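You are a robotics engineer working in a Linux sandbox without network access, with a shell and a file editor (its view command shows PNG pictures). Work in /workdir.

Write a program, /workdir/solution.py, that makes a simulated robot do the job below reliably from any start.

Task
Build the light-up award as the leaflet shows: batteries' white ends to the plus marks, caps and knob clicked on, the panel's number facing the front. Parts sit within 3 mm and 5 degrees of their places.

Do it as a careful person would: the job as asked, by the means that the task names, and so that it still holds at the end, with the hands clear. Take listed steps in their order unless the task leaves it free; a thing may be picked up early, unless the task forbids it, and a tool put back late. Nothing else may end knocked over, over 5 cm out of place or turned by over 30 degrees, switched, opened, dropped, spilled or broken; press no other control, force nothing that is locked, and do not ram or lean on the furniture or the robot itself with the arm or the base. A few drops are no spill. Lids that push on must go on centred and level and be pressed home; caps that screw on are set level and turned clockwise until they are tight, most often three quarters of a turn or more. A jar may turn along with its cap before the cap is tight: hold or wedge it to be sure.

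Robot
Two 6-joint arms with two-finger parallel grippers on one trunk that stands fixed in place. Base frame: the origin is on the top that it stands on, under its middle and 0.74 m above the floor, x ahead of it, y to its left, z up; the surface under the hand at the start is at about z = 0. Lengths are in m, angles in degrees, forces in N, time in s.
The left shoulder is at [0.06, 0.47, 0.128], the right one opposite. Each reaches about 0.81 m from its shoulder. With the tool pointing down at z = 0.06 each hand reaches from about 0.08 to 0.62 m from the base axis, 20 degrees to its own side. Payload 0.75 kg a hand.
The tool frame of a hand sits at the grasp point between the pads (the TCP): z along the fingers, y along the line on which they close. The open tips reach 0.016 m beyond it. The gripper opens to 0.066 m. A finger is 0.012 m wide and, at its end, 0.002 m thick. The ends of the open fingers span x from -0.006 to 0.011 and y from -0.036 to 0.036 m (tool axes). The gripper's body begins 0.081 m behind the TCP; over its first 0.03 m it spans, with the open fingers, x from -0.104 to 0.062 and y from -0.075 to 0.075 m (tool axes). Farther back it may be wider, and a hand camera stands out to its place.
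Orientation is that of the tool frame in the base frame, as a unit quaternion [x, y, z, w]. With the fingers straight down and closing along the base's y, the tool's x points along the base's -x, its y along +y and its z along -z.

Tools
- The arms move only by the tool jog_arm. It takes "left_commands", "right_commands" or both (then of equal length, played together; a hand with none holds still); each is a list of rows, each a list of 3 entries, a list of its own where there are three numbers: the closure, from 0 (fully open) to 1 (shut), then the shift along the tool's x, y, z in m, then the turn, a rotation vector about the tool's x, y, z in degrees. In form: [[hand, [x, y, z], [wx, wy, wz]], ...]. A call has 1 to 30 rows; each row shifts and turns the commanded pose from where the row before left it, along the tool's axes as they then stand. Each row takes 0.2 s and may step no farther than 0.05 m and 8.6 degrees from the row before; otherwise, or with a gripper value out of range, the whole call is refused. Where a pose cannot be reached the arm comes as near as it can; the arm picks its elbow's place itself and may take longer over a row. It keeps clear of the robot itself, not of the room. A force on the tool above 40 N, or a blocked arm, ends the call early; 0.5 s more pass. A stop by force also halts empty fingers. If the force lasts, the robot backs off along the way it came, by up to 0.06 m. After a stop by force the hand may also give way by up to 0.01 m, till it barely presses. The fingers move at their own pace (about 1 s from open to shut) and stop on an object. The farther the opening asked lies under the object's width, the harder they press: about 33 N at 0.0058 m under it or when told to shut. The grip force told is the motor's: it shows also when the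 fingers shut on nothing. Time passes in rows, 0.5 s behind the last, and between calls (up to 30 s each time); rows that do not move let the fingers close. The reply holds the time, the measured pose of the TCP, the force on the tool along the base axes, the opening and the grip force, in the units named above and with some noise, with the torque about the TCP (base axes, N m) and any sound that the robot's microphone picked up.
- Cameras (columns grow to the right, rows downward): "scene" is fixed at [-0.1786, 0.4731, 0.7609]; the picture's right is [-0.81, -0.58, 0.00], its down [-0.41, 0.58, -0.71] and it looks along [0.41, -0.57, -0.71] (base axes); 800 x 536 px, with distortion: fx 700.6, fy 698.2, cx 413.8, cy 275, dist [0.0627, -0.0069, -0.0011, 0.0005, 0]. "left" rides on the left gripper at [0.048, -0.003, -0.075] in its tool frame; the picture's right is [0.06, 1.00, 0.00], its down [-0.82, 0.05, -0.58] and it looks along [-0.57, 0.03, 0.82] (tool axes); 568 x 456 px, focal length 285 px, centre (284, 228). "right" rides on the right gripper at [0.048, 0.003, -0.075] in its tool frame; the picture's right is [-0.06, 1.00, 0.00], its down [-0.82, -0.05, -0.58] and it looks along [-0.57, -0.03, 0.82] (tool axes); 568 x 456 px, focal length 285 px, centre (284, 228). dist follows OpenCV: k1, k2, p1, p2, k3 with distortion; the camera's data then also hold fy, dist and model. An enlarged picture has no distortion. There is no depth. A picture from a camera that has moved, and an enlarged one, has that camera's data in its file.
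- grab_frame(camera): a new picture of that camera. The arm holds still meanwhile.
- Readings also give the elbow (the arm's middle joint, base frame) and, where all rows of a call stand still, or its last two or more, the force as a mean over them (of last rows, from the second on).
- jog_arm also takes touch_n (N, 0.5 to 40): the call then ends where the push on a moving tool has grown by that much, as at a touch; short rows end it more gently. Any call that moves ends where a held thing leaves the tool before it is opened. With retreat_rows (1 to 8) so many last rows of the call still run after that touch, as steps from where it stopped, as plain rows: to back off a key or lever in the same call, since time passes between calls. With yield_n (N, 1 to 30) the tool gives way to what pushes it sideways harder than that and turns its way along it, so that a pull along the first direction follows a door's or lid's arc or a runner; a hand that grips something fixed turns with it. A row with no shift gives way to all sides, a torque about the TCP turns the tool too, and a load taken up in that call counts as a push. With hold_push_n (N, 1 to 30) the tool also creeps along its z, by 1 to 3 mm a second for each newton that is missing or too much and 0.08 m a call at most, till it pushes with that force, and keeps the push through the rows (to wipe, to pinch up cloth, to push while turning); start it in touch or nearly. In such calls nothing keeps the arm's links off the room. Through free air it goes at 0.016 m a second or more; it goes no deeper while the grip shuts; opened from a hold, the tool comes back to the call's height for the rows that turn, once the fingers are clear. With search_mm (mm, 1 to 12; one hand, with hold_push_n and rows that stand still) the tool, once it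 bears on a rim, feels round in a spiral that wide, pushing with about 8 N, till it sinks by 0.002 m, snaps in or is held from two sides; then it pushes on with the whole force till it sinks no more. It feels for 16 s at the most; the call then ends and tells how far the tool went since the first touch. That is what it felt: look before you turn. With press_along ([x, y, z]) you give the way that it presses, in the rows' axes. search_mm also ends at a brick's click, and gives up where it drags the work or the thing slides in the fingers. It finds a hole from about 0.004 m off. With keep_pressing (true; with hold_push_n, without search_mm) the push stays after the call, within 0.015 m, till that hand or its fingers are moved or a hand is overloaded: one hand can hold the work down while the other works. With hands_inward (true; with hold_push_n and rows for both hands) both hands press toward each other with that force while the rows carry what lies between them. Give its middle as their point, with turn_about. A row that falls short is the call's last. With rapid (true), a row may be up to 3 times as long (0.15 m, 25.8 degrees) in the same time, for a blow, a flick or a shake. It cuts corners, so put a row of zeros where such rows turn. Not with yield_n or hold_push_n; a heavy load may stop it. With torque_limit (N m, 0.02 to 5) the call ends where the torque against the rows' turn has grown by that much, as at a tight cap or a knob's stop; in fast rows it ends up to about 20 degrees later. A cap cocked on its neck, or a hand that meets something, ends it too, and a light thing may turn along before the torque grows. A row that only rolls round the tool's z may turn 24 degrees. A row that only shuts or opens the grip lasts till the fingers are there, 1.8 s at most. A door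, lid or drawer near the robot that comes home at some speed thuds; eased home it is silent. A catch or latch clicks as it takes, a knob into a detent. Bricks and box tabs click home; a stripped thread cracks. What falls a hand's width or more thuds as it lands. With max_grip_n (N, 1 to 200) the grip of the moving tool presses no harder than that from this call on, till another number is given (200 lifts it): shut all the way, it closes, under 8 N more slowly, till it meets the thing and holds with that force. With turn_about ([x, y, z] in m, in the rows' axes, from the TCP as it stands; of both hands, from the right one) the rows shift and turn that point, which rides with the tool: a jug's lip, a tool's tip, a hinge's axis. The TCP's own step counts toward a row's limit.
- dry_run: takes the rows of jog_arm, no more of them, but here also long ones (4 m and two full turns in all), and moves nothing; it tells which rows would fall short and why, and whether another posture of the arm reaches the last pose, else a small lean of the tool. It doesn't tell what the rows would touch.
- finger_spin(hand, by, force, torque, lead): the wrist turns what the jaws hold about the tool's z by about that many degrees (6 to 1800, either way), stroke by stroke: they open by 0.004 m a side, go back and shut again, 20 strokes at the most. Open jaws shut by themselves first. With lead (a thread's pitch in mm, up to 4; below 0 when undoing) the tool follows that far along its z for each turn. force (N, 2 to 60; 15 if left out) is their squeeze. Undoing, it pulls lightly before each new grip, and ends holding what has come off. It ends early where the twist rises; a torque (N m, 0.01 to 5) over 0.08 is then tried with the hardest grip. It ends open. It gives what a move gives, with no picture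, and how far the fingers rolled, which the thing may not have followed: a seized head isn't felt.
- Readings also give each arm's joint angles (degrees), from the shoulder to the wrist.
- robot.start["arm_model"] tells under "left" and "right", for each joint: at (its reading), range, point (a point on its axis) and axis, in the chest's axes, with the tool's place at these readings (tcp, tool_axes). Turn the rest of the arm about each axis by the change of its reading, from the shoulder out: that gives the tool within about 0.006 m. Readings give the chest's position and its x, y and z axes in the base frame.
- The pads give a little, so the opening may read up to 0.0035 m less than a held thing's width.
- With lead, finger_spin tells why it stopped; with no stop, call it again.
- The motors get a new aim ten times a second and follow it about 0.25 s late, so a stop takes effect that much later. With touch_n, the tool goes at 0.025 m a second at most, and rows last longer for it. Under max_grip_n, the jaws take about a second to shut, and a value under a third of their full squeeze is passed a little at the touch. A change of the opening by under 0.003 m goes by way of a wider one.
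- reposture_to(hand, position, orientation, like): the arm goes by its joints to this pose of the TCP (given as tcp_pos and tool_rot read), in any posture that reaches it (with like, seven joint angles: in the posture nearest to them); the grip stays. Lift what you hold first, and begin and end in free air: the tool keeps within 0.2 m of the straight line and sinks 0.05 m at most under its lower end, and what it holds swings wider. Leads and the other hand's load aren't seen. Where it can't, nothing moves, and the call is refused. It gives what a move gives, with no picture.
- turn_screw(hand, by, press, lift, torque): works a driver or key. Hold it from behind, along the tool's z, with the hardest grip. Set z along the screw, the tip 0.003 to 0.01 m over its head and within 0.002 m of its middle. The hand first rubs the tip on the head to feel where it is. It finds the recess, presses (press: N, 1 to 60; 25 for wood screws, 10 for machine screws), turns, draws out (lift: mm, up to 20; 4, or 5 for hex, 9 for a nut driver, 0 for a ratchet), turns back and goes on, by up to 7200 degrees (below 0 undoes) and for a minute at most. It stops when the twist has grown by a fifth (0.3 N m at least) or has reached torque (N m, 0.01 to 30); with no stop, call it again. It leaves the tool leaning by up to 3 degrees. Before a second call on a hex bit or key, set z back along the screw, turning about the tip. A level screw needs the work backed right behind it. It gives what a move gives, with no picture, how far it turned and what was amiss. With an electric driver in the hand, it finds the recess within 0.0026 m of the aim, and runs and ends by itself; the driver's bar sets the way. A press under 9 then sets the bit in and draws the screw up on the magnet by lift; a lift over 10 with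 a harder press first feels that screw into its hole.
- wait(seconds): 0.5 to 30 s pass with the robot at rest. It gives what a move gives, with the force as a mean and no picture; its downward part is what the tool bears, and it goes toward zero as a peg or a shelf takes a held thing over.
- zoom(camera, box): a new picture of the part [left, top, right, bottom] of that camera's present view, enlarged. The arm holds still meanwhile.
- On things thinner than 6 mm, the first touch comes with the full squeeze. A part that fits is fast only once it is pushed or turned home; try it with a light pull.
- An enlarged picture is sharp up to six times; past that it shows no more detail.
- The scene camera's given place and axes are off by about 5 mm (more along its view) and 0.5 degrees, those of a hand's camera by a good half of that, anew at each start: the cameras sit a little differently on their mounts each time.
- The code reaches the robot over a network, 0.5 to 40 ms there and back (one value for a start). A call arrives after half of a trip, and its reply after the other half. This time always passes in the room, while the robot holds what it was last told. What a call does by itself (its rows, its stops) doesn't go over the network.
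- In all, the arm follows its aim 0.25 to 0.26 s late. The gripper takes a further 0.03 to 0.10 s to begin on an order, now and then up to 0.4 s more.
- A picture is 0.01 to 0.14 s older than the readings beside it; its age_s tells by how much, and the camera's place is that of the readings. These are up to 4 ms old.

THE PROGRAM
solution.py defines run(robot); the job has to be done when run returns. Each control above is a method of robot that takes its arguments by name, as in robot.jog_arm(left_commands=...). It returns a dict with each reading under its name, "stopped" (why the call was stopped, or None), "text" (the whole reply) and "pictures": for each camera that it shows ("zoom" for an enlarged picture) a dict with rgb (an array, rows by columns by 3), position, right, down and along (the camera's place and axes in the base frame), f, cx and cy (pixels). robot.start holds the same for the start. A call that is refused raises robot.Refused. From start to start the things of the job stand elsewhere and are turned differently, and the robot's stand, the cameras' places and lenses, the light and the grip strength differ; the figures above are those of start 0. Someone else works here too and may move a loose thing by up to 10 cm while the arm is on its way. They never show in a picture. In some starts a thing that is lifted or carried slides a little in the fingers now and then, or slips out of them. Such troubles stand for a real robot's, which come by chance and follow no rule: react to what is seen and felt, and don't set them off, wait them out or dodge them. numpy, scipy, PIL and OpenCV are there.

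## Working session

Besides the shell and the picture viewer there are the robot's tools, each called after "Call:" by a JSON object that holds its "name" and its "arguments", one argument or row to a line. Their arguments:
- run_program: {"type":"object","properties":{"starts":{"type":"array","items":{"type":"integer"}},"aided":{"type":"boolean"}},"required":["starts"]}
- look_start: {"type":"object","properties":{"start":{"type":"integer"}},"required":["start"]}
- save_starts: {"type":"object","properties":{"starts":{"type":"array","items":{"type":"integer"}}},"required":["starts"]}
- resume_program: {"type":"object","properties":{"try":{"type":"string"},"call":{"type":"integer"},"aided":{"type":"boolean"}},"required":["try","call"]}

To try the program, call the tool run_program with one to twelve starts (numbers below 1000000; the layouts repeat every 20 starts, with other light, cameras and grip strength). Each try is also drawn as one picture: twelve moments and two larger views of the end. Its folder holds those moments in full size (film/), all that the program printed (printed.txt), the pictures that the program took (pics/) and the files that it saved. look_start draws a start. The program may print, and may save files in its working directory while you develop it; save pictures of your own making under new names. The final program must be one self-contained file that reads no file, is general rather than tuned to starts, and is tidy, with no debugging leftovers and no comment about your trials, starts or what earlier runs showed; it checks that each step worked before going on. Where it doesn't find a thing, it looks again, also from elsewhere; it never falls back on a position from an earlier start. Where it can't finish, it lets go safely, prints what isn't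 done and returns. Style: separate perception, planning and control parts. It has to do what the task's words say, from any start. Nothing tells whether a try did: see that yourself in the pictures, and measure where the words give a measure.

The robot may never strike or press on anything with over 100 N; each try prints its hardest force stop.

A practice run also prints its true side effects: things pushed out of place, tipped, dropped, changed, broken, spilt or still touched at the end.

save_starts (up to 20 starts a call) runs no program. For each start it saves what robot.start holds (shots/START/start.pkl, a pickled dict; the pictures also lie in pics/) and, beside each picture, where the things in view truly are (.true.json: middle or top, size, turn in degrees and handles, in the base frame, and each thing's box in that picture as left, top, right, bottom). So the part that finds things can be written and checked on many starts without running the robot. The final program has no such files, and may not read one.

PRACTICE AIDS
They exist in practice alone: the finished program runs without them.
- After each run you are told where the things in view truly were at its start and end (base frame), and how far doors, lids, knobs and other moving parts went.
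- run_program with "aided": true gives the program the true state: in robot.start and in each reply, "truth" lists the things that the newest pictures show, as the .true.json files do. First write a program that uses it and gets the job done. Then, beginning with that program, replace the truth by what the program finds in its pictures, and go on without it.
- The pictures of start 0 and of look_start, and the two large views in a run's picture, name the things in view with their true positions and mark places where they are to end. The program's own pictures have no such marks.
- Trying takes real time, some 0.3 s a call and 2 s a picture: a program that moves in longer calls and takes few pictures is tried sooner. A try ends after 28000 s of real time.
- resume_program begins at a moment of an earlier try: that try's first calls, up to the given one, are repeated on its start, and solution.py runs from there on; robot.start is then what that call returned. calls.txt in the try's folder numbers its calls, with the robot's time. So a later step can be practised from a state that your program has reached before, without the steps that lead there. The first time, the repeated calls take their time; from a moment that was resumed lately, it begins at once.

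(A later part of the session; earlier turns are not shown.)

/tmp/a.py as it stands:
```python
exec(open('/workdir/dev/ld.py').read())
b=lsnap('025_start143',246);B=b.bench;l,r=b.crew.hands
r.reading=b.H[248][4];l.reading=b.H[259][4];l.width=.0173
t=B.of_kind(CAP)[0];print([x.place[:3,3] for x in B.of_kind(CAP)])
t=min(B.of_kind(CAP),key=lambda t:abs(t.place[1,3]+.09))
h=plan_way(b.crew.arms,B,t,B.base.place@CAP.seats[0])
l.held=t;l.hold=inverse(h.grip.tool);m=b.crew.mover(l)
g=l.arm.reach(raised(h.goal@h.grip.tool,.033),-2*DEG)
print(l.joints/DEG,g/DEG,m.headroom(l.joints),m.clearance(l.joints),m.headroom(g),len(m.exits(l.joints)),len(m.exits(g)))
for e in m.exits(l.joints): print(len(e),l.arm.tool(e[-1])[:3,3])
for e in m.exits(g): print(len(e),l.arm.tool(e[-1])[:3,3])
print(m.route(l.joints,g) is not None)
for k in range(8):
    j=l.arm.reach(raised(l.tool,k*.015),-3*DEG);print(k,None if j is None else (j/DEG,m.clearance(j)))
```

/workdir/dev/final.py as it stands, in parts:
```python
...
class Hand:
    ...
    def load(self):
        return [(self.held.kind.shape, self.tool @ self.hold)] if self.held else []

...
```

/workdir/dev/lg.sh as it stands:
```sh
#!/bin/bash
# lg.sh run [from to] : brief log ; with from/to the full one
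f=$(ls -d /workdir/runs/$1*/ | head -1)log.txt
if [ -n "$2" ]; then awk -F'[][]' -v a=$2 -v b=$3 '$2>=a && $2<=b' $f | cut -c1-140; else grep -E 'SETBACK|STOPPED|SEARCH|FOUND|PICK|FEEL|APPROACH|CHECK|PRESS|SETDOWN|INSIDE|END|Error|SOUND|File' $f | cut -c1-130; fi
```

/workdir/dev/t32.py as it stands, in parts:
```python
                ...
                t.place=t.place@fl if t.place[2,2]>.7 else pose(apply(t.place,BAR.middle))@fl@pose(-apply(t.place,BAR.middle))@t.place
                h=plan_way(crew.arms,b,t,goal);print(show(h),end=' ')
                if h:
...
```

```bash
cd /workdir/dev; sed -i 's/plan_way(crew.arms,b,t,goal)/plan_way({a:0 for a in crew.arms},b,t,goal)/' t32.py; sed -i 's/plan_way(b.crew.arms,/plan_way({a:0 for a in b.crew.arms},/' /tmp/a.py; python3 /tmp/a.py | grep -E 'True|False'; (python3 t32.py 0 > /tmp/o0 2>&1 & python3 t32.py 1 > /tmp/o1 2>&1; wait); cat /tmp/o0 /tmp/o1 | cut -c1-200; python3 -m pyflakes final.py 2>/dev/null | head
```

```text
True
0: r0/0.4 | l28/3.8 l28/2.8 | l0/0.5 l0/0.3 | r0/0.1 r0/0.1 | r10/0.6 | r0/0.2 | r0/0.1 | l0/0.1 [az 63 dip 30 d 0.27] [0.26 0.  ]| 7s
2: l0/0.3 | l10/1.0 l10/0.9 | r0/0.3 r0/0.3 | r0/0.1 r0/0.2 | r10/0.6 | r0/0.2 | r0/0.1 | l0/0.1 [az 63 dip 30 d 0.27] [0.26 0.  ]| 4s
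4: r0/0.3 | l20/3.1 l20/2.7 | l0/0.4 l0/0.3 | r0/0.1 r0/0.1 | r10/0.6 | r0/0.2 | r0/0.1 | l0/0.1 [az 63 dip 30 d 0.27] [0.26 0.  ]| 6s
6: *16l10/0.6 *16l10/0.5 | r0/0.3 r0/0.3 | *14l10/3.0 l28/2.6 | r0/0.1 r0/0.1 | r0/0.2 | r0/0.2 | r0/0.1 | l35/3.3 [az 62 dip 30 d 0.23] [ 0.36 -0.1 ]| 7s
8: *16l0/0.3 *16l0/0.3 | *50l10/3.9 *50l10/3.9 | l10/0.6 l10/0.6 | r10/0.4 r10/0.3 | l20/1.2 | r0/0.2 | r0/0.1 | l10/0.6 [az 62 dip 30 d 0.23] [0.36 0.  ]| 7s
10: l20/2.0 | r28/3.1 r28/2.6 | r0/0.3 r0/0.3 | r0/0.1 r0/0.1 | r0/0.2 | r0/0.2 | r0/0.1 | l35/3.3 [az 62 dip 30 d 0.23] [ 0.36 -0.1 ]| 3s
12: *16l0/0.3 *16l0/0.3 | l0/0.3 l0/0.3 | l0/0.3 l0/0.3 | r20/1.3 r20/1.4 | l10/0.4 | r0/0.3 | r0/0.1 | l0/0.1 [az 63 dip 23 d 0.27] [0.31 0.1 ]| 3s
14: l20/2.0 | r20/1.8 r20/1.9 | r0/0.4 r0/0.4 | r0/0.1 r0/0.1 | r0/0.2 | r0/0.2 | r0/0.1 | l35/3.3 [az 62 dip 30 d 0.23] [ 0.36 -0.1 ]| 3s
16: r0/0.3 | l10/0.7 l10/0.6 | r0/0.3 r0/0.3 | r0/0.1 r0/0.1 | r0/0.2 | r0/0.2 | r0/0.1 | l28/2.1 [az 62 dip 30 d 0.23] [ 0.31 -0.1 ]| 3s
18: r10/1.3 | r35/4.1 *14r35/6.0 | l28/2.6 *14l10/3.0 | r0/0.1 r0/0.1 | r0/0.2 | r0/0.2 | r0/0.1 | l35/3.3 [az 62 dip 30 d 0.23] [ 0.36 -0.1 ]| 6s
1: l20/2.0 | r10/0.7 r10/0.7 | r0/0.3 r0/0.3 | r0/0.1 r0/0.1 | r0/0.2 | r0/0.2 | r0/0.1 | l35/3.3 [az 62 dip 30 d 0.23] [ 0.36 -0.1 ]| 3s
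3: l0/0.3 | l0/0.3 r0/0.3 | l0/0.3 l0/0.3 | r0/0.2 r0/0.1 | l0/0.4 | r0/0.2 | r0/0.1 | l0/0.1 [az 63 dip 30 d 0.27] [0.26 0.  ]| 4s
5: l0/0.4 | r0/0.3 r0/0.3 | l0/0.6 l0/0.3 | r0/0.2 r0/0.1 | r10/0.6 | r0/0.2 | r0/0.1 | l0/0.1 [az 63 dip 30 d 0.27] [0.26 0.  ]| 4s
7: l10/0.6 | l0/0.3 l0/0.3 | l10/0.8 l10/0.6 | r0/0.1 r0/0.1 | r10/0.6 | r0/0.2 | r0/0.1 | l0/0.1 [az 63 dip 30 d 0.27] [0.26 0.  ]| 5s
9: l10/1.1 | l0/0.3 l0/0.3 | l0/0.3 l0/0.4 | r28/4.7 r28/2.2 | l0/0.2 | r10/0.5 | r0/0.3 | l0/0.1 [az 62 dip 30 d 0.23] [0.36 0.1 ]| 4s
11: l20/2.5 | l35/3.8 *50r20/4.6 | l28/2.7 r28/3.2 | r0/0.1 r0/0.1 | r0/0.2 | r0/0.1 | r0/0.1 | l35/3.3 [az 62 dip 30 d 0.23] [ 0.36 -0.1 ]| 8s
13: l0/0.3 | l0/0.3 l0/0.3 | l0/0.3 l0/0.3 | r20/1.2 r20/1.2 | l0/0.2 | r0/0.3 | r0/0.1 | l0/0.1 [az 63 dip 23 d 0.27] [0.31 0.1 ]| 3s
15: l0/0.3 | l0/0.3 l0/0.5 | l0/0.3 l0/0.3 | r0/0.1 r0/0.1 | r10/0.6 | r0/0.2 | r0/0.1 | l0/0.1 [az 63 dip 30 d 0.27] [0.26 0.  ]| 4s
17: l20/1.9 | *14l20/4.7 *14l20/4.7 | l10/0.6 l10/1.1 | r0/0.1 r0/0.1 | r10/0.6 | r0/0.2 | r0/0.1 | l0/0.1 [az 63 dip 30 d 0.27] [0.26 0.  ]| 11s
19: r0/0.4 | r0/0.3 r0/0.4 | l0/0.3 l0/0.3 | r0/0.1 r0/0.2 | r10/0.6 | r0/0.2 | r0/0.1 | l0/0.1 [az 63 dip 30 d 0.27] [0.26 0.  ]| 3s
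```

Call:
{"name": "run_program", "arguments": {
  "starts": [143,144,148,152,153,154,155,156,157,158,159]
}}

```text
start 143: the program ran to its end; ended at 784 s after 471 calls; force stops 0; side effects: none; picture: runs/026_start143/film.png
truly, at the start (base frame, m): led bar middle [0.365, 0.065, 0.023], turned 83.0 degrees; slotted cover middle [0.338, -0.319, 0.033], turned 30.0 degrees; engraved panel middle [0.392, 0.25, 0.082], turned -90.0 degrees; teal battery middle [0.134, -0.048, 0.022], turned -6.0 degrees; teal battery middle [0.175, 0.259, 0.022], turned 68.0 degrees; dome cap middle [0.174, -0.09, 0.022], turned 68.0 degrees; dome cap middle [0.192, -0.24, 0.022], turned -90.0 degrees; dimmer knob middle [0.192, -0.31, 0.023], turned -90.0 degrees; light base middle [0.257, 0.0, 0.038], turned -90.0 degrees; light kit board middle [0.277, 0.0, 0.019], turned -90.0 degrees; light-up award leaflet middle [0.558, 0.0, 0.133], turned -90.0 degrees
truly, at the end (base frame, m): led bar middle [0.276, -0.001, 0.029], turned 90.0 degrees; slotted cover middle [0.259, 0.0, 0.054], turned -90.0 degrees; engraved panel middle [0.277, 0.001, 0.104], turned -90.0 degrees; dome cap middle [0.276, 0.081, 0.058], turned -9.0 degrees; dome cap middle [0.276, -0.081, 0.058], turned -35.0 degrees; dimmer knob middle [0.23, -0.081, 0.06], turned 20.0 degrees
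While fitting the cover, the LED bar under it is not in its seat.
The award is built.

start 144: the program ran to its end; ended at 711 s after 439 calls; force stops 0; side effects: none; picture: runs/026_start144/film.png
truly, at the start (base frame, m): led bar middle [0.346, -0.079, 0.023], turned 82.0 degrees; slotted cover middle [0.352, -0.323, 0.033], turned 73.0 degrees; engraved panel middle [0.392, 0.25, 0.082], turned -90.0 degrees; teal battery middle [0.473, 0.279, 0.007], turned -70.0 degrees; teal battery middle [0.365, 0.091, 0.022], turned 161.0 degrees; dome cap middle [0.191, -0.141, 0.022], turned -69.0 degrees; dome cap middle [0.201, -0.228, 0.022], turned 51.0 degrees; dimmer knob middle [0.192, -0.31, 0.023], turned -90.0 degrees; light base middle [0.257, 0.0, 0.038], turned -90.0 degrees; light kit board middle [0.277, 0.0, 0.019], turned -90.0 degrees; light-up award leaflet middle [0.563, -0.048, 0.133], turned -92.0 degrees
truly, at the end (base frame, m): led bar middle [0.274, 0.001, 0.029], turned 90.0 degrees; slotted cover middle [0.256, 0.001, 0.054], turned -90.0 degrees; engraved panel middle [0.274, 0.001, 0.104], turned -90.0 degrees; teal battery middle [0.238, 0.028, 0.032], turned -90.0 degrees; dome cap middle [0.274, 0.082, 0.058], turned 123.0 degrees; dome cap middle [0.275, -0.08, 0.058], turned 95.0 degrees; dimmer knob middle [0.229, -0.08, 0.06], turned -81.0 degrees
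The award is built.

start 148: the program ran to its end; ended at 910 s after 562 calls; force stops 0; side effects: none; picture: runs/026_start148/film.png
truly, at the start (base frame, m): led bar middle [0.184, 0.238, 0.007], turned 67.0 degrees; slotted cover middle [0.428, -0.315, 0.033], turned -127.0 degrees; engraved panel middle [0.492, 0.25, 0.082], turned -90.0 degrees; teal battery middle [0.535, 0.143, 0.022], turned 11.0 degrees; teal battery middle [0.231, 0.136, 0.022], turned -164.0 degrees; dome cap middle [0.279, -0.098, 0.022], turned -100.0 degrees; dome cap middle [0.292, -0.24, 0.022], turned -90.0 degrees; dimmer knob middle [0.292, -0.31, 0.023], turned -90.0 degrees; light base middle [0.357, 0.0, 0.038], turned -90.0 degrees; light kit board middle [0.377, 0.0, 0.019], turned -90.0 degrees; light-up award leaflet middle [0.675, 0.038, 0.133], turned -91.0 degrees
truly, at the end (base frame, m): led bar middle [0.375, -0.001, 0.029], turned -90.0 degrees; slotted cover middle [0.357, 0.0, 0.054], turned -89.0 degrees; engraved panel middle [0.375, 0.0, 0.104], turned -89.0 degrees; dome cap middle [0.374, 0.08, 0.058], turned -176.0 degrees; dome cap middle [0.375, -0.082, 0.058], turned 153.0 degrees; dimmer knob middle [0.329, -0.082, 0.06], turned -180.0 degrees
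While fitting the battery, no hand can get at it.
The award is built.

start 152: the program ran to its end; ended at 1229 s after 683 calls; force stops 0; side effects: none; picture: runs/026_start152/film.png
truly, at the start (base frame, m): led bar middle [0.143, 0.256, 0.007], turned -96.0 degrees; slotted cover middle [0.39, -0.235, 0.032], turned 53.0 degrees; engraved panel middle [0.442, 0.35, 0.082], turned -90.0 degrees; teal battery middle [0.432, 0.122, 0.022], turned -21.0 degrees; teal battery middle [0.396, 0.061, 0.022], turned -149.0 degrees; dome cap middle [0.242, -0.08, 0.022], turned -90.0 degrees; dome cap middle [0.242, -0.14, 0.022], turned -90.0 degrees; dimmer knob middle [0.23, -0.229, 0.023], turned 6.0 degrees; light base middle [0.307, 0.1, 0.038], turned -90.0 degrees; light kit board middle [0.327, 0.1, 0.019], turned -90.0 degrees; light-up award leaflet middle [0.617, 0.068, 0.133], turned -90.0 degrees
truly, at the end (base frame, m): led bar middle [0.324, 0.098, 0.029], turned 90.0 degrees; slotted cover middle [0.307, 0.098, 0.054], turned -90.0 degrees; engraved panel middle [0.325, 0.097, 0.104], turned -90.0 degrees; dome cap middle [0.324, 0.18, 0.058], turned 87.0 degrees; dome cap middle [0.324, 0.018, 0.058], turned 122.0 degrees; dimmer knob middle [0.278, 0.018, 0.06], turned -127.0 degrees
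While fitting the cover, the LED bar under it is not in its seat.
While fitting the cover, the LED bar under it is not in its seat.
While fitting the cover, the LED bar under it is not in its seat.
While fitting the cover, the LED bar under it is not in its seat.
While fitting the cover, the LED bar under it is not in its seat.
While bringing in the cap, the right arm stopped: row 4 (row 4: joint 6 at its end (1 is at the shoulder); short by 0.001 m and 3.0 degrees).
While fitting the cap, the right arm cannot reach its goal.
The award is built.

start 153: the program ran to its end; ended at 1286 s after 910 calls; force stops 0; side effects: none; picture: runs/026_start153/film.png
truly, at the start (base frame, m): led bar middle [0.311, 0.394, 0.023], turned -130.0 degrees; slotted cover middle [0.335, -0.15, 0.033], turned -79.0 degrees; engraved panel middle [0.442, 0.35, 0.082], turned -90.0 degrees; teal battery middle [0.345, 0.273, 0.022], turned 72.0 degrees; teal battery middle [0.168, 0.201, 0.022], turned -139.0 degrees; dome cap middle [0.228, -0.065, 0.022], turned -124.0 degrees; dome cap middle [0.242, -0.14, 0.022], turned -90.0 degrees; dimmer knob middle [0.228, -0.219, 0.023], turned -148.0 degrees; light base middle [0.307, 0.1, 0.038], turned -90.0 degrees; light kit board middle [0.327, 0.1, 0.019], turned -90.0 degrees
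truly, at the end (base frame, m): led bar middle [0.326, 0.1, 0.029], turned -90.0 degrees; slotted cover middle [0.307, 0.101, 0.054], turned -89.0 degrees; engraved panel middle [0.325, 0.102, 0.104], turned -89.0 degrees; dome cap middle [0.325, 0.182, 0.058], turned 31.0 degrees; dome cap middle [0.326, 0.02, 0.058], turned 120.0 degrees; dimmer knob middle [0.28, 0.019, 0.06], turned -16.0 degrees
While fitting the panel, it does not go in.
While bringing in the panel, the panel does not sit in the fingers as it should.
While bringing in the panel, the panel does not sit in the fingers as it should.
While fitting the panel, it does not go in.
While fitting the panel, it does not go in.
The award is built.

start 154: the program ran to its end; ended at 683 s after 452 calls; force stops 0; side effects: none; picture: runs/026_start154/film.png
truly, at the start (base frame, m): led bar middle [0.408, 0.196, 0.023], turned -103.0 degrees; slotted cover middle [0.42, -0.326, 0.032], turned 12.0 degrees; engraved panel middle [0.492, 0.15, 0.082], turned -90.0 degrees; teal battery middle [0.464, 0.031, 0.022], turned -142.0 degrees; teal battery middle [0.509, -0.138, 0.022], turned -89.0 degrees; dome cap middle [0.282, -0.234, 0.022], turned -54.0 degrees; dome cap middle [0.292, -0.34, 0.022], turned -90.0 degrees; dimmer knob middle [0.292, -0.41, 0.023], turned -90.0 degrees; light base middle [0.357, -0.1, 0.038], turned -90.0 degrees; light kit board middle [0.377, -0.1, 0.019], turned -90.0 degrees; light-up award leaflet middle [0.659, -0.129, 0.133], turned -89.0 degrees
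truly, at the end (base frame, m): led bar middle [0.375, -0.099, 0.029], turned -90.0 degrees; slotted cover middle [0.358, -0.101, 0.054], turned -90.0 degrees; engraved panel middle [0.376, -0.101, 0.104], turned -90.0 degrees; teal battery middle [0.339, -0.072, 0.032], turned -90.0 degrees; dome cap middle [0.375, -0.019, 0.058], turned 157.0 degrees; dome cap middle [0.374, -0.181, 0.058], turned 151.0 degrees; dimmer knob middle [0.328, -0.181, 0.06], turned -55.0 degrees
The award is built.

start 155: the program ran to its end; ended at 728 s after 435 calls; force stops 0; side effects: none; picture: runs/026_start155/film.png
truly, at the start (base frame, m): led bar middle [0.355, 0.099, 0.023], turned 108.0 degrees; slotted cover middle [0.333, -0.173, 0.033], turned 170.0 degrees; engraved panel middle [0.392, 0.25, 0.082], turned -90.0 degrees; teal battery middle [0.436, 0.15, 0.022], turned -76.0 degrees; teal battery middle [0.261, 0.232, 0.022], turned -132.0 degrees; dome cap middle [0.196, -0.209, 0.022], turned -141.0 degrees; dome cap middle [0.197, -0.257, 0.022], turned 81.0 degrees; dimmer knob middle [0.202, -0.321, 0.023], turned 96.0 degrees; light base middle [0.257, 0.0, 0.038], turned -90.0 degrees; light kit board middle [0.277, 0.0, 0.019], turned -90.0 degrees; light-up award leaflet middle [0.573, 0.081, 0.133], turned -92.0 degrees
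truly, at the end (base frame, m): led bar middle [0.276, 0.0, 0.029], turned 90.0 degrees; slotted cover middle [0.259, 0.001, 0.054], turned -90.0 degrees; engraved panel middle [0.277, 0.001, 0.104], turned -90.0 degrees; teal battery middle [0.24, -0.028, 0.032], turned -90.0 degrees; teal battery middle [0.24, 0.027, 0.032], turned -90.0 degrees; dome cap middle [0.276, 0.081, 0.058], turned 114.0 degrees; dome cap middle [0.276, -0.081, 0.058], turned 123.0 degrees; dimmer knob middle [0.23, -0.081, 0.06], turned 110.0 degrees
While fitting the battery, no hand can get at it.
While fitting the battery, no hand can get at it.
While fitting the battery, no hand can get at it.
The award is built.

start 156: the program ran to its end; ended at 691 s after 429 calls; force stops 0; side effects: none; picture: runs/026_start156/film.png
truly, at the start (base frame, m): led bar middle [0.446, -0.083, 0.023], turned -103.0 degrees; slotted cover middle [0.378, -0.44, 0.032], turned -106.0 degrees; engraved panel middle [0.442, 0.15, 0.082], turned -90.0 degrees; teal battery middle [0.366, 0.233, 0.022], turned 176.0 degrees; teal battery middle [0.405, -0.193, 0.022], turned 0.0 degrees; dome cap middle [0.233, -0.216, 0.022], turned -92.0 degrees; dome cap middle [0.23, -0.35, 0.022], turned -166.0 degrees; dimmer knob middle [0.242, -0.41, 0.023], turned -90.0 degrees; light base middle [0.307, -0.1, 0.038], turned -90.0 degrees; light kit board middle [0.327, -0.1, 0.019], turned -90.0 degrees; light-up award leaflet middle [0.622, -0.081, 0.133], turned -91.0 degrees
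truly, at the end (base frame, m): led bar middle [0.325, -0.101, 0.029], turned -90.0 degrees; slotted cover middle [0.308, -0.1, 0.054], turned -90.0 degrees; engraved panel middle [0.325, -0.099, 0.104], turned -90.0 degrees; teal battery middle [0.289, -0.072, 0.032], turned -90.0 degrees; dome cap middle [0.325, -0.019, 0.058], turned 144.0 degrees; dome cap middle [0.325, -0.181, 0.058], turned -122.0 degrees; dimmer knob middle [0.279, -0.181, 0.06], turned -78.0 degrees
The award is built.

start 157: the program ran to its end; ended at 736 s after 460 calls; force stops 0; side effects: none; picture: runs/026_start157/film.png
truly, at the start (base frame, m): led bar middle [0.426, 0.295, 0.023], turned 82.0 degrees; slotted cover middle [0.307, -0.208, 0.034], turned 87.0 degrees; engraved panel middle [0.392, 0.25, 0.082], turned -90.0 degrees; teal battery middle [0.434, 0.188, 0.022], turned -172.0 degrees; teal battery middle [0.403, 0.01, 0.022], turned -37.0 degrees; dome cap middle [0.2, -0.131, 0.022], turned 84.0 degrees; dome cap middle [0.192, -0.24, 0.022], turned -90.0 degrees; dimmer knob middle [0.192, -0.31, 0.023], turned -90.0 degrees; light base middle [0.257, 0.0, 0.038], turned -90.0 degrees; light kit board middle [0.277, 0.0, 0.019], turned -90.0 degrees; light-up award leaflet middle [0.572, 0.0, 0.133], turned -90.0 degrees
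truly, at the end (base frame, m): led bar middle [0.277, -0.001, 0.029], turned 90.0 degrees; slotted cover middle [0.259, 0.0, 0.054], turned -90.0 degrees; engraved panel middle [0.277, -0.001, 0.104], turned -90.0 degrees; teal battery middle [0.24, 0.027, 0.032], turned -91.0 degrees; dome cap middle [0.276, 0.081, 0.058], turned -85.0 degrees; dome cap middle [0.276, -0.081, 0.058], turned -44.0 degrees; dimmer knob middle [0.23, -0.081, 0.06], turned -76.0 degrees
While fitting the LED bar, it is not down in its seat.
The award is built.

start 158: the program ran to its end; ended at 671 s after 417 calls; force stops 0; side effects: none; picture: runs/026_start158/film.png
truly, at the start (base frame, m): led bar middle [0.504, -0.104, 0.023], turned -54.0 degrees; slotted cover middle [0.432, -0.345, 0.034], turned -90.0 degrees; engraved panel middle [0.492, 0.15, 0.082], turned -90.0 degrees; teal battery middle [0.518, 0.05, 0.022], turned -151.0 degrees; teal battery middle [0.364, 0.217, 0.022], turned 122.0 degrees; dome cap middle [0.311, -0.25, 0.022], turned 93.0 degrees; dome cap middle [0.292, -0.34, 0.022], turned -90.0 degrees; dimmer knob middle [0.293, -0.383, 0.023], turned 40.0 degrees; light base middle [0.357, -0.1, 0.038], turned -90.0 degrees; light kit board middle [0.377, -0.1, 0.019], turned -90.0 degrees; light-up award leaflet middle [0.672, -0.077, 0.133], turned -89.0 degrees
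truly, at the end (base frame, m): led bar middle [0.375, -0.102, 0.029], turned -90.0 degrees; slotted cover middle [0.357, -0.101, 0.054], turned -90.0 degrees; engraved panel middle [0.375, -0.102, 0.104], turned -89.0 degrees; teal battery middle [0.338, -0.073, 0.032], turned -90.0 degrees; dome cap middle [0.374, -0.02, 0.058], turned -55.0 degrees; dome cap middle [0.374, -0.182, 0.058], turned -41.0 degrees; dimmer knob middle [0.328, -0.182, 0.06], turned 69.0 degrees
The award is built.

start 159: the program ran to its end; ended at 795 s after 481 calls; force stops 0; side effects: none; picture: runs/026_start159/film.png
truly, at the start (base frame, m): led bar middle [0.364, -0.024, 0.023], turned -56.0 degrees; slotted cover middle [0.334, -0.344, 0.031], turned -178.0 degrees; engraved panel middle [0.392, 0.25, 0.082], turned -90.0 degrees; teal battery middle [0.174, -0.089, 0.022], turned -78.0 degrees; teal battery middle [0.162, 0.163, 0.022], turned 41.0 degrees; dome cap middle [0.189, -0.159, 0.022], turned -81.0 degrees; dome cap middle [0.178, -0.209, 0.022], turned 75.0 degrees; dimmer knob middle [0.183, -0.287, 0.023], turned -147.0 degrees; light base middle [0.257, 0.0, 0.038], turned -90.0 degrees; light kit board middle [0.277, 0.0, 0.019], turned -90.0 degrees; light-up award leaflet middle [0.571, 0.038, 0.133], turned -90.0 degrees
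truly, at the end (base frame, m): led bar middle [0.273, 0.001, 0.029], turned -90.0 degrees; slotted cover middle [0.257, 0.001, 0.054], turned -90.0 degrees; engraved panel middle [0.275, 0.0, 0.104], turned -90.0 degrees; teal battery middle [0.238, 0.028, 0.032], turned -90.0 degrees; dome cap middle [0.274, 0.082, 0.058], turned 175.0 degrees; dome cap middle [0.274, -0.08, 0.058], turned 118.0 degrees; dimmer knob middle [0.228, -0.08, 0.06], turned 159.0 degrees
While fitting the LED bar, it is no longer where it was seen.
While fitting the LED bar, the left arm stopped: row 1 (row 1: the arm can't take that pose from this posture; short by 0.0 m and 3.0 degrees).
The award is built.
```

```bash
cd /workdir/dev; grep -h INSIDE ../runs/026*/log.txt | awk '{print}' | cut -c1-80 | paste - - - | cut -c1-220; echo; ./lg.sh 026_start152 | sed -n '/PICK cover/,$p' | grep -v INSIDE | head -70
```

```text
[193] INSIDE LED bar [ 0.76  0.31  2.34  1.67  0.19 -0.04]	[250] INSIDE LED bar [ 0.4   0.17  1.98  1.37 -0.27 -0.04]	[250] INSIDE battery [ 0.48 -0.03 -0.02 -0.41  0.   -0.16]
[250] INSIDE battery [ 0.32  0.14 -0.12 -0.22  0.   -0.45]	[216] INSIDE LED bar [ 0.06 -0.52  1.86 -1.36  0.27 -0.05]	[216] INSIDE battery [ 0.52 -0.36  1.7   1.92 -0.   -0.24]
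[216] INSIDE battery [ 0.39  0.29 -0.3   1.78 -0.01 -0.42]	[271] INSIDE LED bar [ 0.16 -0.08  0.67  0.82 -0.51  0.12]	[271] INSIDE battery [ 0.2   0.01  0.34  1.28 -0.01 -0.7 ]
[271] INSIDE battery [-0.18 -0.2  -0.67  1.43 -0.   -0.32]	[249] INSIDE LED bar [ 0.31  1.44  6.99  3.7  -1.03 -0.36]	[273] INSIDE LED bar [ 0.26  1.53  7.2   4.03 -0.04 -0.22]
[298] INSIDE LED bar [ 0.19  1.51  6.97  3.37 -0.16 -0.23]	[325] INSIDE LED bar [ 0.29  1.44  7.18  4.1  -0.61 -0.29]	[348] INSIDE LED bar [ 0.25  1.6   6.97  3.07 -0.52 -0.28]
[373] INSIDE LED bar [ 0.27 -0.37  0.4   0.39 -0.98 -0.18]	[373] INSIDE battery [ 0.46  0.2   0.36 -0.09  0.   -0.31]	[373] INSIDE battery [ 0.46  0.15  1.03  1.71 -0.01 -0.82]
[184] INSIDE LED bar [ 0.84 -0.71  0.53  0.52 -1.35 -0.01]	[184] INSIDE battery [ 0.9   0.1   1.04  1.95 -0.01 -0.52]	[184] INSIDE battery [ 1.18  0.92  2.18  0.75 -0.   -0.15]
[204] INSIDE LED bar [ 0.53  1.24  1.66  1.6  -0.11 -0.31]	[204] INSIDE battery [-0.18  0.48  0.49  0.42 -0.   -0.17]	[204] INSIDE battery [ 0.45 -0.04 -0.32  0.31 -0.   -0.27]
[232] INSIDE LED bar [ 0.38  0.45  0.5  -0.83  0.12 -0.14]	[232] INSIDE battery [ 0.32 -0.11 -0.61 -0.13 -0.    0.28]	[232] INSIDE battery [ 0.16  0.15 -1.25  1.47 -0.01 -0.53]
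[219] INSIDE LED bar [ 0.49 -1.04  0.72 -0.62  0.26  0.08]	[219] INSIDE battery [ 0.35 -0.4   0.01 -1.06 -0.    0.53]	[254] INSIDE LED bar [ 0.68 -0.87  0.02 -0.37 -0.1  -0.06]
[254] INSIDE battery [ 0.33 -0.09 -0.64 -0.19  0.   -0.3 ]	[254] INSIDE battery [ 0.57 -0.18  0.28 -0.26 -0.    0.21]	[210] INSIDE LED bar [ 0.17 -1.03  0.67 -0.73  0.45  0.13]
[210] INSIDE battery [-0.11 -0.14 -0.19 -1.08 -0.    0.36]	[210] INSIDE battery [ 0.68  0.18  0.29  1.94 -0.   -0.02]	[259] INSIDE LED bar [-0.5   0.2   0.95 -0.81  0.21 -0.05]
[259] INSIDE battery [ 0.15  0.23 -1.21  1.18  0.    0.02]	[259] INSIDE battery [-0.03 -0.24 -0.41 -0.6  -0.    0.27]	

[243] PICK cover right final tilt 17 cost 1.2 [ 387.09 -234.2    20.56]
[249] SETBACK the LED bar under it is not in its seat
[249] SEARCH LED bar
[261] FOUND LED bar [322.1   97.94  27.  ]
[261] PICK LED bar left final tilt 10 cost 1.1 [322.1   97.94  27.  ]
[267] CHECK LED bar [ 0.18 -0.23  0.18  0.33 -0.07 -0.17]
[267] PICK cover right final tilt 17 cost 1.2 [ 387.09 -234.2    20.56]
[273] SETBACK the LED bar under it is not in its seat
[273] SEARCH LED bar
[286] FOUND LED bar [319.27  95.82  27.  ]
[286] PICK LED bar left final tilt 0 cost 0.4 [319.27  95.82  27.  ]
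[292] CHECK LED bar [ 0.26 -0.3  -0.01  0.16 -0.39 -0.17]
[292] PICK cover right final tilt 17 cost 1.2 [ 387.09 -234.2    20.56]
[298] SETBACK the LED bar under it is not in its seat
[298] SEARCH LED bar
[313] FOUND LED bar [322.21  97.8   27.  ]
[313] PICK LED bar left final tilt 10 cost 1.1 [322.21  97.8   27.  ]
[319] CHECK LED bar [ 0.19 -0.22  0.13  0.08 -0.16 -0.16]
[319] PICK cover right final tilt 17 cost 1.2 [ 387.09 -234.2    20.56]
[325] SETBACK the LED bar under it is not in its seat
[325] SEARCH LED bar
[338] FOUND LED bar [322.16  97.9   27.  ]
[338] PICK LED bar left final tilt 10 cost 1.1 [322.16  97.9   27.  ]
[342] CHECK LED bar [ 0.23 -0.28  0.06  0.3  -0.64 -0.2 ]
[342] PICK cover right final tilt 17 cost 1.2 [ 387.09 -234.2    20.56]
[348] SETBACK the LED bar under it is not in its seat
[348] SEARCH LED bar
[361] FOUND LED bar [314.93 100.59  27.  ]
[361] PICK LED bar left final tilt 10 cost 1.0 [314.93 100.59  27.  ]
[367] CHECK LED bar [ 0.3  -0.05  0.4   0.41 -0.87 -0.23]
[367] PICK cover right final tilt 17 cost 1.2 [ 387.09 -234.2    20.56]
[413] FEEL True 11 [ 0.36 -0.65  7.33  0.2   0.07 -0.02]
[421] APPROACH True left 1.5
[424] CHECK cover [ 0.84 -0.04 -0.01 -0.16  0.3  -0.14]
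[424] PICK cap left final tilt 10 cost 0.4 [240.57 -82.8   15.  ]
[473] FEEL True 25 [-0.23  0.07  2.53 -0.59 -0.5   3.17]
[477] SOUND snap
[478] APPROACH True left -0.2
[481] CHECK cap [-0.62 -0.18 -1.59 -0.34  0.23  0.22]
[481] PICK cap right final tilt 0 cost 0.3 [ 239.97 -140.15   15.  ]
[516] SETBACK the right arm stopped: row 4 (row 4: joint 6 at its end (1 is at the shoulder); short by 0.001 m and 3.0 degrees)
[517] SETBACK the right arm cannot reach its goal
[518] SETDOWN
[529] PICK cap right final tilt 1 cost 0.2 [ 242.56 -136.41   16.91]
[569] FEEL True 19 [  0.32  -0.31   2.67  -0.67   0.41 -11.43]
[572] SOUND snap
[573] APPROACH True left 0.3
[576] CHECK cap [ 0.24 -0.4  -1.65 -0.19 -0.05 -0.13]
[576] PICK knob right final tilt 0 cost 0.1 [ 227.53 -229.61   15.  ]
[611] FEEL True 7 [-0.05 -1.1   3.15 -0.44  0.11 21.13]
[613] SOUND snap
[613] APPROACH True left 0.9
[616] CHECK knob [ 0.09  0.29  1.27 -0.41  0.   -0.1 ]
[616] PICK panel left final tilt 0 cost 0.0 [436.38 349.34  15.  ]
[663] FEEL True 22 [-0.37  0.55  3.05  0.53  0.1   0.04]
[673] APPROACH True left 0.8
[676] CHECK panel [ 0.66 -0.68  0.59  0.1   0.06 -0.27]
[679] CHECK panel [ 0.68 -0.59  0.6   0.04  0.07 -0.2 ]
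[683] END calls 683
[683] END cpu 48
```

```bash
cd /workdir/dev; ./lg.sh 026_start153 | sed -n '/PICK panel/,$p'; for n in 148 155; do echo == $n; grep -E '^\[[0-9]+\] at ' ../runs/026_start$n/log.txt; ./lg.sh 026_start$n | grep -E 'batt|SETB'; done; ./lg.sh 026_start157 | head -12;  ./lg.sh 026_start159 | head -14
```

```text
[349] PICK panel left final tilt 0 cost 0.1 [440.35 353.13  15.  ]
[383] FEEL False 11 [-0.14 -0.08 -1.29  0.25 -0.79 -0.24]
[383] APPROACH False left 29.3
[417] FEEL False 26 [-0.16  0.15 -0.95 -1.09  0.06 -0.12]
[417] APPROACH False left 29.0
[439] FEEL False 16 [-0.25  0.36 -1.08  0.36  0.37  0.01]
[439] APPROACH False left 29.1
[459] FEEL True 7 [-1.49 -1.56  3.02 -0.82  0.01  0.21]
[464] APPROACH False left 17.7
[497] FEEL True 20 [-0.05  0.16  4.15 -0.68 -0.63  0.1 ]
[503] APPROACH False left 16.3
[519] FEEL True 6 [ 0.48 -0.68  2.65  0.27 -0.99  0.04]
[524] APPROACH False left 18.4
[525] SETBACK it does not go in
[526] SETDOWN
[535] FEEL True 6 [0.38 0.13 2.53 0.04 0.26 0.27]
[542] PICK panel left final tilt 0 cost 0.1 [441.36 352.95  15.47]
[575] FEEL False 5 [-0.25 -0.1  -4.69 -0.3   0.49  0.38]
[575] APPROACH False left 32.7
[598] FEEL True 8 [ 0.6  -0.31  5.57  0.73 -1.74 -0.18]
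[603] APPROACH False left 16.0
[624] FEEL True 8 [ 0.    0.13  3.03 -0.02 -0.77  0.09]
[631] APPROACH False left 13.3
[647] FEEL True 7 [ 0.65  0.08  2.91  0.26 -0.46  0.18]
[652] APPROACH False left 18.2
[656] SETBACK the panel does not sit in the fingers as it should
[668] SETBACK the panel does not sit in the fingers as it should
[670] SETBACK it does not go in
[671] SETDOWN
[680] FEEL False 7 [-0.36  0.35  0.38  0.3  -1.19 -0.13]
[683] PICK panel left final tilt 1 cost 1.6 [441.04 353.09  15.77]
[717] FEEL False 4 [-0.35 -1.83 -8.    1.46 -0.92 -0.39]
[717] APPROACH False left 36.0
[740] FEEL False 13 [-0.1   1.55 -5.53 -1.34  0.15  0.29]
[740] APPROACH False left 33.5
[759] FEEL False 11 [ 0.28 -0.41 -4.4   0.45 -0.33  0.1 ]
[759] APPROACH False left 32.4
[785] FEEL True 18 [-0.24  0.99  3.35 -0.49 -0.16 -0.18]
[790] APPROACH False left 19.4
[813] FEEL True 13 [ 0.51 -0.34  5.53 -0.24 -0.34  0.15]
[817] APPROACH False left 22.3
[831] FEEL True 5 [ 0.44 -0.79  3.63 -0.46 -0.03  0.1 ]
[836] APPROACH False left 21.8
[837] SETBACK it does not go in
[838] SETDOWN
[848] FEEL True 8 [ 0.04  0.21  4.3   0.51 -0.59  0.95]
[859] PICK panel left final tilt 1 cost 3.1 [440.73 352.76  14.89]
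[889] FEEL True 9 [ 0.56  0.6   2.5   0.26 -0.17 -0.11]
[900] APPROACH True left 0.8
[903] CHECK panel [-0.21 -0.12  0.83 -0.21  0.11 -0.25]
[906] CHECK panel [-0.31 -0.31  0.93 -0.24  0.05 -0.28]
[910] END calls 910
[910] END cpu 52
== 148
[86] at leaflet [579.  42.   0.]
[86] at LED bar [190. 237.   7.]
[86] at battery [231. 139.  22.]
[86] at battery [539. 150.   7.]
[86] at cover [ 432. -310.   21.]
[86] at cap [282. -97.  15.]
[86] at cap [ 296. -238.   15.]
[86] at knob [ 296. -307.   15.]
[86] at panel [493. 254.  15.]
[161] PICK battery left final tilt 0 cost 0.3 [231.4  138.51  22.25]
[201] CHECK battery [ 0.47  0.04  1.31 -0.21  0.   -0.35]
[201] SETBACK no hand can get at it
[201] SEARCH battery
[211] FOUND battery [536.89 146.21  22.25]
[211] PICK battery left STOP tilt 10 cost 4.0 [536.89 146.21  22.25]
[229] PICK battery right final tilt 0 cost 0.3 [255.98   2.33  21.82]
[267] CHECK battery [-0.14 -0.1  -0.28 -0.14  0.   -0.09]
[271] INSIDE battery [ 0.2   0.01  0.34  1.28 -0.01 -0.7 ]
[271] INSIDE battery [-0.18 -0.2  -0.67  1.43 -0.   -0.32]
== 155
[80] at leaflet [479.  79.   0.]
[80] at LED bar [358.  96.  15.]
[80] at battery [263. 229.  22.]
[80] at battery [445. 145.   7.]
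[80] at cover [ 335. -178.   21.]
[80] at cap [ 200. -262.   15.]
[80] at cap [ 198. -212.   15.]
[80] at knob [ 203. -326.   15.]
[80] at panel [396. 246.  15.]
[123] PICK battery left final tilt 0 cost 0.3 [263.48 228.63  22.25]
[154] CHECK battery [ 0.48  0.03 -0.15  1.15  0.    0.36]
[154] SETBACK no hand can get at it
[154] SEARCH battery
[164] FOUND battery [440.73 142.99   7.25]
[164] SETBACK no hand can get at it
[164] SEARCH battery
[174] FOUND battery [441.99 142.09   7.25]
[174] SETBACK no hand can get at it
[174] SEARCH battery
[185] FOUND battery [439.2  142.58  22.25]
[185] PICK battery left final tilt 0 cost 0.3 [439.2  142.58  22.25]
[226] CHECK battery [ 0.34  0.2   0.08  0.74 -0.   -0.5 ]
[232] INSIDE battery [ 0.32 -0.11 -0.61 -0.13 -0.    0.28]
[232] INSIDE battery [ 0.16  0.15 -1.25  1.47 -0.01 -0.53]
[85] PICK LED bar left final tilt 20 cost 1.9 [428.03 293.05  15.  ]
[116] FEEL True 9 [-0.41 -0.    2.69 -0.02  0.11  0.04]
[121] APPROACH True left 3.3
[124] CHECK LED bar [ 0.93 -1.77  4.08 -2.88  0.08  0.17]
[124] SETBACK it is not down in its seat
[124] PICK LED bar left final tilt 3 cost 1.5 [276.75  -2.44  25.09]
[150] FEEL True 5 [-0.44  0.32  3.92  0.15 -0.07  0.09]
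[155] APPROACH True left 0.0
[158] CHECK LED bar [ 0.85 -0.77 -0.09  0.16 -0.61 -0.09]
[158] PICK battery left final tilt 10 cost 0.6 [406.11   9.04  22.25]
[186] FEEL True 6 [0.27 0.37 2.87 0.22 0.08 0.11]
[191] SOUND snap
[86] PICK LED bar right final tilt 0 cost 0.4 [362.36 -20.35  15.  ]
[92] SETBACK it is no longer where it was seen
[92] SEARCH LED bar
[103] FOUND LED bar [372.67  40.36  15.  ]
[103] PICK LED bar left final tilt 0 cost 0.3 [372.67  40.36  15.  ]
[151] FEEL True 24 [-0.61 -0.18  2.75 -0.12  0.34  0.08]
[156] APPROACH True left -0.4
[157] SETBACK the left arm stopped: row 1 (row 1: the arm can't take that pose from this posture; short by 0.0 m and 3.0 degrees)
[157] SEARCH LED bar
[169] FOUND LED bar [271.17   1.3   27.  ]
[169] PICK LED bar left final tilt 0 cost 0.4 [271.17   1.3   27.  ]
[173] CHECK LED bar [-0.24  0.73 -0.18  0.02 -0.46  0.03]
[173] PICK battery left final tilt 0 cost 0.3 [161.06 166.08  22.25]
[204] FEEL True 6 [-0.42  0.31  3.82  0.33 -0.32 -0.06]
```

```bash
cd /workdir/dev; ./lg.sh 026_start153 349 640 | grep -E 'fit#|SEEN|FEEL|APPR|PICK' | cut -c1-120 | head -70; cat > /tmp/a.py <<'E'
import pickle,numpy as np
np.set_printoptions(precision=1,suppress=True,linewidth=200)
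for run,a,b in(('026_start159',125,158),('026_start152',505,517)):
    H=pickle.load(open(f'/workdir/runs/{run}/hist.pkl','rb'))
    for h in H:
        if a<=h[0]<=b and (h[0]%4==0 or h[0]>b-4): print(h[0],h[1],h[2],np.degrees(h[3]),np.degrees(h[4]))
E
python3 /tmp/a.py
```

```text
[349]   fit#66 cover sup 0.86 n 132 d [ 0.   0.5 -0.7 -0.1  0.1  0.1] sd [0.21 0.1  0.66]
[349]   fit#67 knob sup 0.86 n 140 d [-0.5 -0.5  2.1 -0.8  0.2  0.2] sd [0.18 0.22 0.5 ]
[349]   fit#68 knob sup 0.85 n 140 d [-0.3 -0.6 -6.5 -0.8  0.1  0. ] sd [0.18 0.22 0.49]
[349] PICK panel left final tilt 0 cost 0.1 [440.35 353.13  15.  ]
[354]   fit#69 stand sup 0.93 n 191 d [ 1.  -0.2  0.5  0.2  0.4  0.1] sd [0.44 0.18 0.43]
[364]   fit#70 cover sup 0.90 n 571 d [ 3.9  0.5  0.4 -0.2 -0.5 -0.7] sd [0.13 0.23 0.18]
[364]   fit#71 panel sup 0.71 n 327 d [-1.5 -2.3  0.8 -0.4  0.2 -0.3] sd [0.16 0.41 0.14]
[364]   SEEN [-2.24 -2.62 50.47  0.29  0.41 -0.28]
[372]   fit#72 cover sup 0.76 n 568 d [-0.   0.3 -0.  -0.   0.   0.1] sd [0.04 0.06 0.02]
[372]   fit#73 panel sup 0.76 n 326 d [-2.8 -5.4  0.2 -0.6  0.4 -0.8] sd [0.17 0.43 0.18]
[372]   SEEN [-2.84 -4.05 31.03 -0.69  0.46 -0.49]
[383] FEEL False 11 [-0.14 -0.08 -1.29  0.25 -0.79 -0.24]
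[383] APPROACH False left 29.3
[385]   fit#74 cover sup 0.89 n 568 d [ 0.  -0.3 -0.  -0.   0.   0. ] sd [0.05 0.07 0.02]
[385]   fit#75 panel sup 0.69 n 337 d [-2.6 -4.7 -0.5 -0.7  0.5 -0.7] sd [0.19 0.49 0.13]
[385]   SEEN [-2.95 -3.38 50.35 -0.7   1.39 -0.52]
[391]   fit#76 cover sup 0.81 n 568 d [-0.   0.1 -0.  -0.   0.  -0. ] sd [0.04 0.07 0.02]
[391]   fit#77 panel sup 0.65 n 332 d [ 0.9  1.7  0.8  0.5 -0.3  0.2] sd [0.19 0.47 0.2 ]
[391]   SEEN [ 0.53  0.37 35.49  0.06 -0.73  0.05]
[417] FEEL False 26 [-0.16  0.15 -0.95 -1.09  0.06 -0.12]
[417] APPROACH False left 29.0
[419]   fit#78 cover sup 0.89 n 567 d [-0.3 -0.4 -0.  -0.   0.   0. ] sd [0.05 0.07 0.02]
[419]   fit#79 panel sup 0.67 n 342 d [-2.6 -7.6 -0.8 -2.4  0.3 -0.6] sd [0.18 0.49 0.15]
[419]   SEEN [-3.39 -6.25 49.39 -1.22  0.22 -0.48]
[423]   fit#80 cover sup 0.84 n 568 d [ 0.  0. -0. -0.  0. -0.] sd [0.04 0.07 0.02]
[423]   fit#81 panel sup 0.65 n 333 d [ 1.9  3.6  0.9 -0.1  0.   0.4] sd [0.22 0.52 0.2 ]
[423]   SEEN [ 2.71  3.88 34.68 -0.82 -0.53  0.58]
[439] FEEL False 16 [-0.25  0.36 -1.08  0.36  0.37  0.01]
[439] APPROACH False left 29.1
[441]   fit#82 cover sup 0.88 n 567 d [ 0.1 -0.  -0.  -0.   0.  -0. ] sd [0.05 0.07 0.02]
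[441]   fit#83 panel sup 0.64 n 347 d [-4.2 -8.7 -0.8 -1.8  0.7 -1. ] sd [0.19 0.54 0.15]
[441]   SEEN [-4.21 -9.34 51.02 -2.09  0.39 -1.3 ]
[443]   fit#84 cover sup 0.86 n 566 d [-0.1 -0.1 -0.  -0.   0.   0. ] sd [0.05 0.07 0.02]
[443]   fit#85 panel sup 0.56 n 348 d [-3.1 -6.6 -0.4 -1.9  0.5 -0.6] sd [0.2  0.63 0.14]
[443]   SEEN [-1.8  -5.49 54.56 -1.76  0.44 -0.84]
[452]   fit#86 cover sup 0.84 n 569 d [ 0.3  0.5 -0.   0.   0.  -0. ] sd [0.04 0.07 0.02]
[452]   fit#87 panel sup 0.54 n 348 d [0.6 3.7 2.  0.6 0.3 0.2] sd [0.21 0.55 0.23]
[452]   SEEN [ 0.76  3.07 35.07  0.07 -0.05  0.24]
[459] FEEL True 7 [-1.49 -1.56  3.02 -0.82  0.01  0.21]
[464] APPROACH False left 17.7
[466]   fit#88 cover sup 0.88 n 564 d [-1.6  0.  -0.   0.   0.   0. ] sd [0.05 0.07 0.02]
[466]   fit#89 panel sup 0.53 n 344 d [-2.3 -8.4 -2.3 -6.5  2.9 -0.1] sd [0.28 0.73 0.16]
[466]   SEEN [ 0.07 -4.84 49.15 -5.45  2.94 -0.3 ]
[468]   fit#90 cover sup 0.90 n 566 d [ 0.1  0.   0.   0.   0.  -0. ] sd [0.05 0.07 0.02]
[468]   fit#91 panel sup 0.54 n 339 d [-0.8 -3.6  1.9 -0.9 -0.3 -1.2] sd [0.23 0.75 0.21]
[468]   SEEN [-0.77 -3.85 54.83 -0.87 -0.34 -0.96]
[477]   fit#92 cover sup 0.83 n 566 d [-0.1 -0.  -0.   0.   0.  -0. ] sd [0.04 0.07 0.02]
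[477]   fit#93 panel sup 0.53 n 341 d [-2.9  0.5 -2.   1.2  1.8  0.2] sd [0.28 0.7  0.34]
[477]   SEEN [-2.89  1.86 31.34  0.77  1.52  0.24]
[497] FEEL True 20 [-0.05  0.16  4.15 -0.68 -0.63  0.1 ]
[503] APPROACH False left 16.3
[505]   fit#94 cover sup 0.87 n 567 d [0. 0. 0. 0. 0. 0.] sd [0.05 0.07 0.02]
[505]   fit#95 panel sup 0.50 n 342 d [-1.7 -5.5  1.6 -1.9 -0.6 -0.7] sd [0.22 0.72 0.2 ]
[505]   SEEN [-0.64 -6.44 54.48 -0.88 -0.03 -0.8 ]
[513]   fit#96 cover sup 0.84 n 566 d [-0.1 -0.  -0.  -0.   0.  -0. ] sd [0.04 0.06 0.02]
[513]   fit#97 panel sup 0.57 n 352 d [-2.6 -5.1  0.5 -0.6  0.7 -0.5] sd [0.24 0.77 0.29]
[513]   SEEN [-2.71 -3.5  31.06 -0.72  0.54 -0.68]
[519] FEEL True 6 [ 0.48 -0.68  2.65  0.27 -0.99  0.04]
[524] APPROACH False left 18.4
[535] FEEL True 6 [0.38 0.13 2.53 0.04 0.26 0.27]
[542] PICK panel left final tilt 0 cost 0.1 [441.36 352.95  15.47]
[547]   fit#98 stand sup 0.78 n 192 d [-0.3  0.1  0.3 -0.1  0.5  0.1] sd [0.49 0.24 0.63]
[559]   fit#99 cover sup 0.89 n 571 d [ 2.6  0.5  0.5 -0.3 -0.3 -0.6] sd [0.13 0.23 0.18]
[559]   fit#100 panel sup 0.48 n 355 d [-12.7 -27.6  11.7 -10.2  -1.4   0.3] sd [0.38 0.84 0.21]
[559]   SEEN [-12.66 -27.33  63.13  -9.51  -1.21   0.48]
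[561]   fit#101 cover sup 0.87 n 568 d [-0. -0.  0.  0. -0. -0.] sd [0.05 0.07 0.02]
[561]   fit#102 panel sup 0.52 n 319 d [10.2 18.6  5.4 -1.3  0.1  2.5] sd [0.5  0.97 0.35]
[561]   SEEN [10.53 19.59 58.37 -0.94 -0.04  2.64]
[563]   fit#103 cover sup 0.92 n 569 d [-0.2  0.2 -0.   0.   0.   0. ] sd [0.05 0.07 0.02]
[563]   fit#104 panel sup 0.61 n 305 d [-0.2  0.9  0.7  0.5 -0.1  0.1] sd [0.39 0.86 0.39]
128 left correct [-64.1  33.4  74.8  -2.2  69.2  24.7] [-64.2  32.8  75.   -2.   69.5  24.5]
132 left sink [-64.   34.3  74.8  -3.1  69.9  25.3] [-64.   33.4  75.1  -3.   69.7  25.4]
136 left correct [-64.   34.5  74.8  -3.8  69.9  24.9] [-64.   33.6  75.2  -2.9  69.5  25. ]
140 left correct [-64.7  34.5  74.8  -3.7  69.9  24.8] [-64.   33.6  75.2  -2.9  69.5  24.9]
144 left sink [-64.9  34.7  74.8  -3.7  70.   24.9] [-64.2  33.7  74.9  -2.8  69.9  24.7]
148 left correct [-64.9  35.1  74.8  -3.6  70.6  24.9] [-64.2  34.1  74.3  -2.7  70.4  24.7]
152 left push_down [-64.9  35.6  75.1  -3.6  70.9  24.9] [-64.1  34.3  74.6  -2.8  70.2  24.9]
155 left push_down [-64.9  36.6  75.7  -3.5  70.9  24.9] [-64.1  34.5  74.8  -2.7  69.8  24.8]
156 left ease_off [-64.9  35.7  75.1  -3.6  70.9  24.9] [-64.1  34.5  74.8  -2.7  69.9  24.8]
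158 left follow [-64.1  33.2  72.2  -2.8  74.2  24.8] [-65.3  31.4  76.5  -2.5  70.8  23.7]
508 right sink [ 61.8  44.1  49.1  -0.8  86.  151. ] [ 61.9  43.8  49.2  -0.8  86.  151.1]
514 right correct [ 61.8  45.   49.1  -1.1  86.  163.3] [ 61.9  44.7  49.1  -1.1  86.  163. ]
515 right correct [ 61.8  45.   49.1  -0.7  86.  153.2] [ 61.9  44.8  49.   -0.8  86.2 153.3]
517 right still_holds [ 61.9  44.9  48.9  -0.7  86.3 174.9] [ 61.8  44.9  48.9  -0.6  86.3 175.1]
```

```bash
cd /workdir/dev; cat > /tmp/a.py <<'E'
import cv2,numpy as np
ims=[cv2.imread('/workdir/runs/026_start153/fits/%03d.jpg'%n) for n in (70,71,73,83)]
im=np.vstack([np.hstack(ims[:2]),np.hstack(ims[2:])])
cv2.imwrite('/tmp/m.png',cv2.resize(im,None,fx=1.4,fy=1.4,interpolation=cv2.INTER_CUBIC))
E
python3 /tmp/a.py; grep -n "can't take" ../runs/026_start159/*.txt | cut -c1-400; sed -n 155,160p ../runs/026_start159/calls.txt | cut -c1-300
```

```text
../runs/026_start159/log.txt:146:[157] NEWKEY left hand out of reach, approached as far as the arm can row 1 (row 1: the arm can't take that pose from this posture; short by 0.0 m and 3.0 degrees)
../runs/026_start159/log.txt:147:[157] SETBACK the left arm stopped: row 1 (row 1: the arm can't take that pose from this posture; short by 0.0 m and 3.0 degrees)
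../runs/026_start159/printed.txt:2:While fitting the LED bar, the left arm stopped: row 1 (row 1: the arm can't take that pose from this posture; short by 0.0 m and 3.0 degrees).
155 316.0 s jog_arm
156 317.2 s jog_arm
157 318.9 s jog_arm
158 321.3 s jog_arm
159 322.8 s jog_arm
160 326.4 s jog_arm
```

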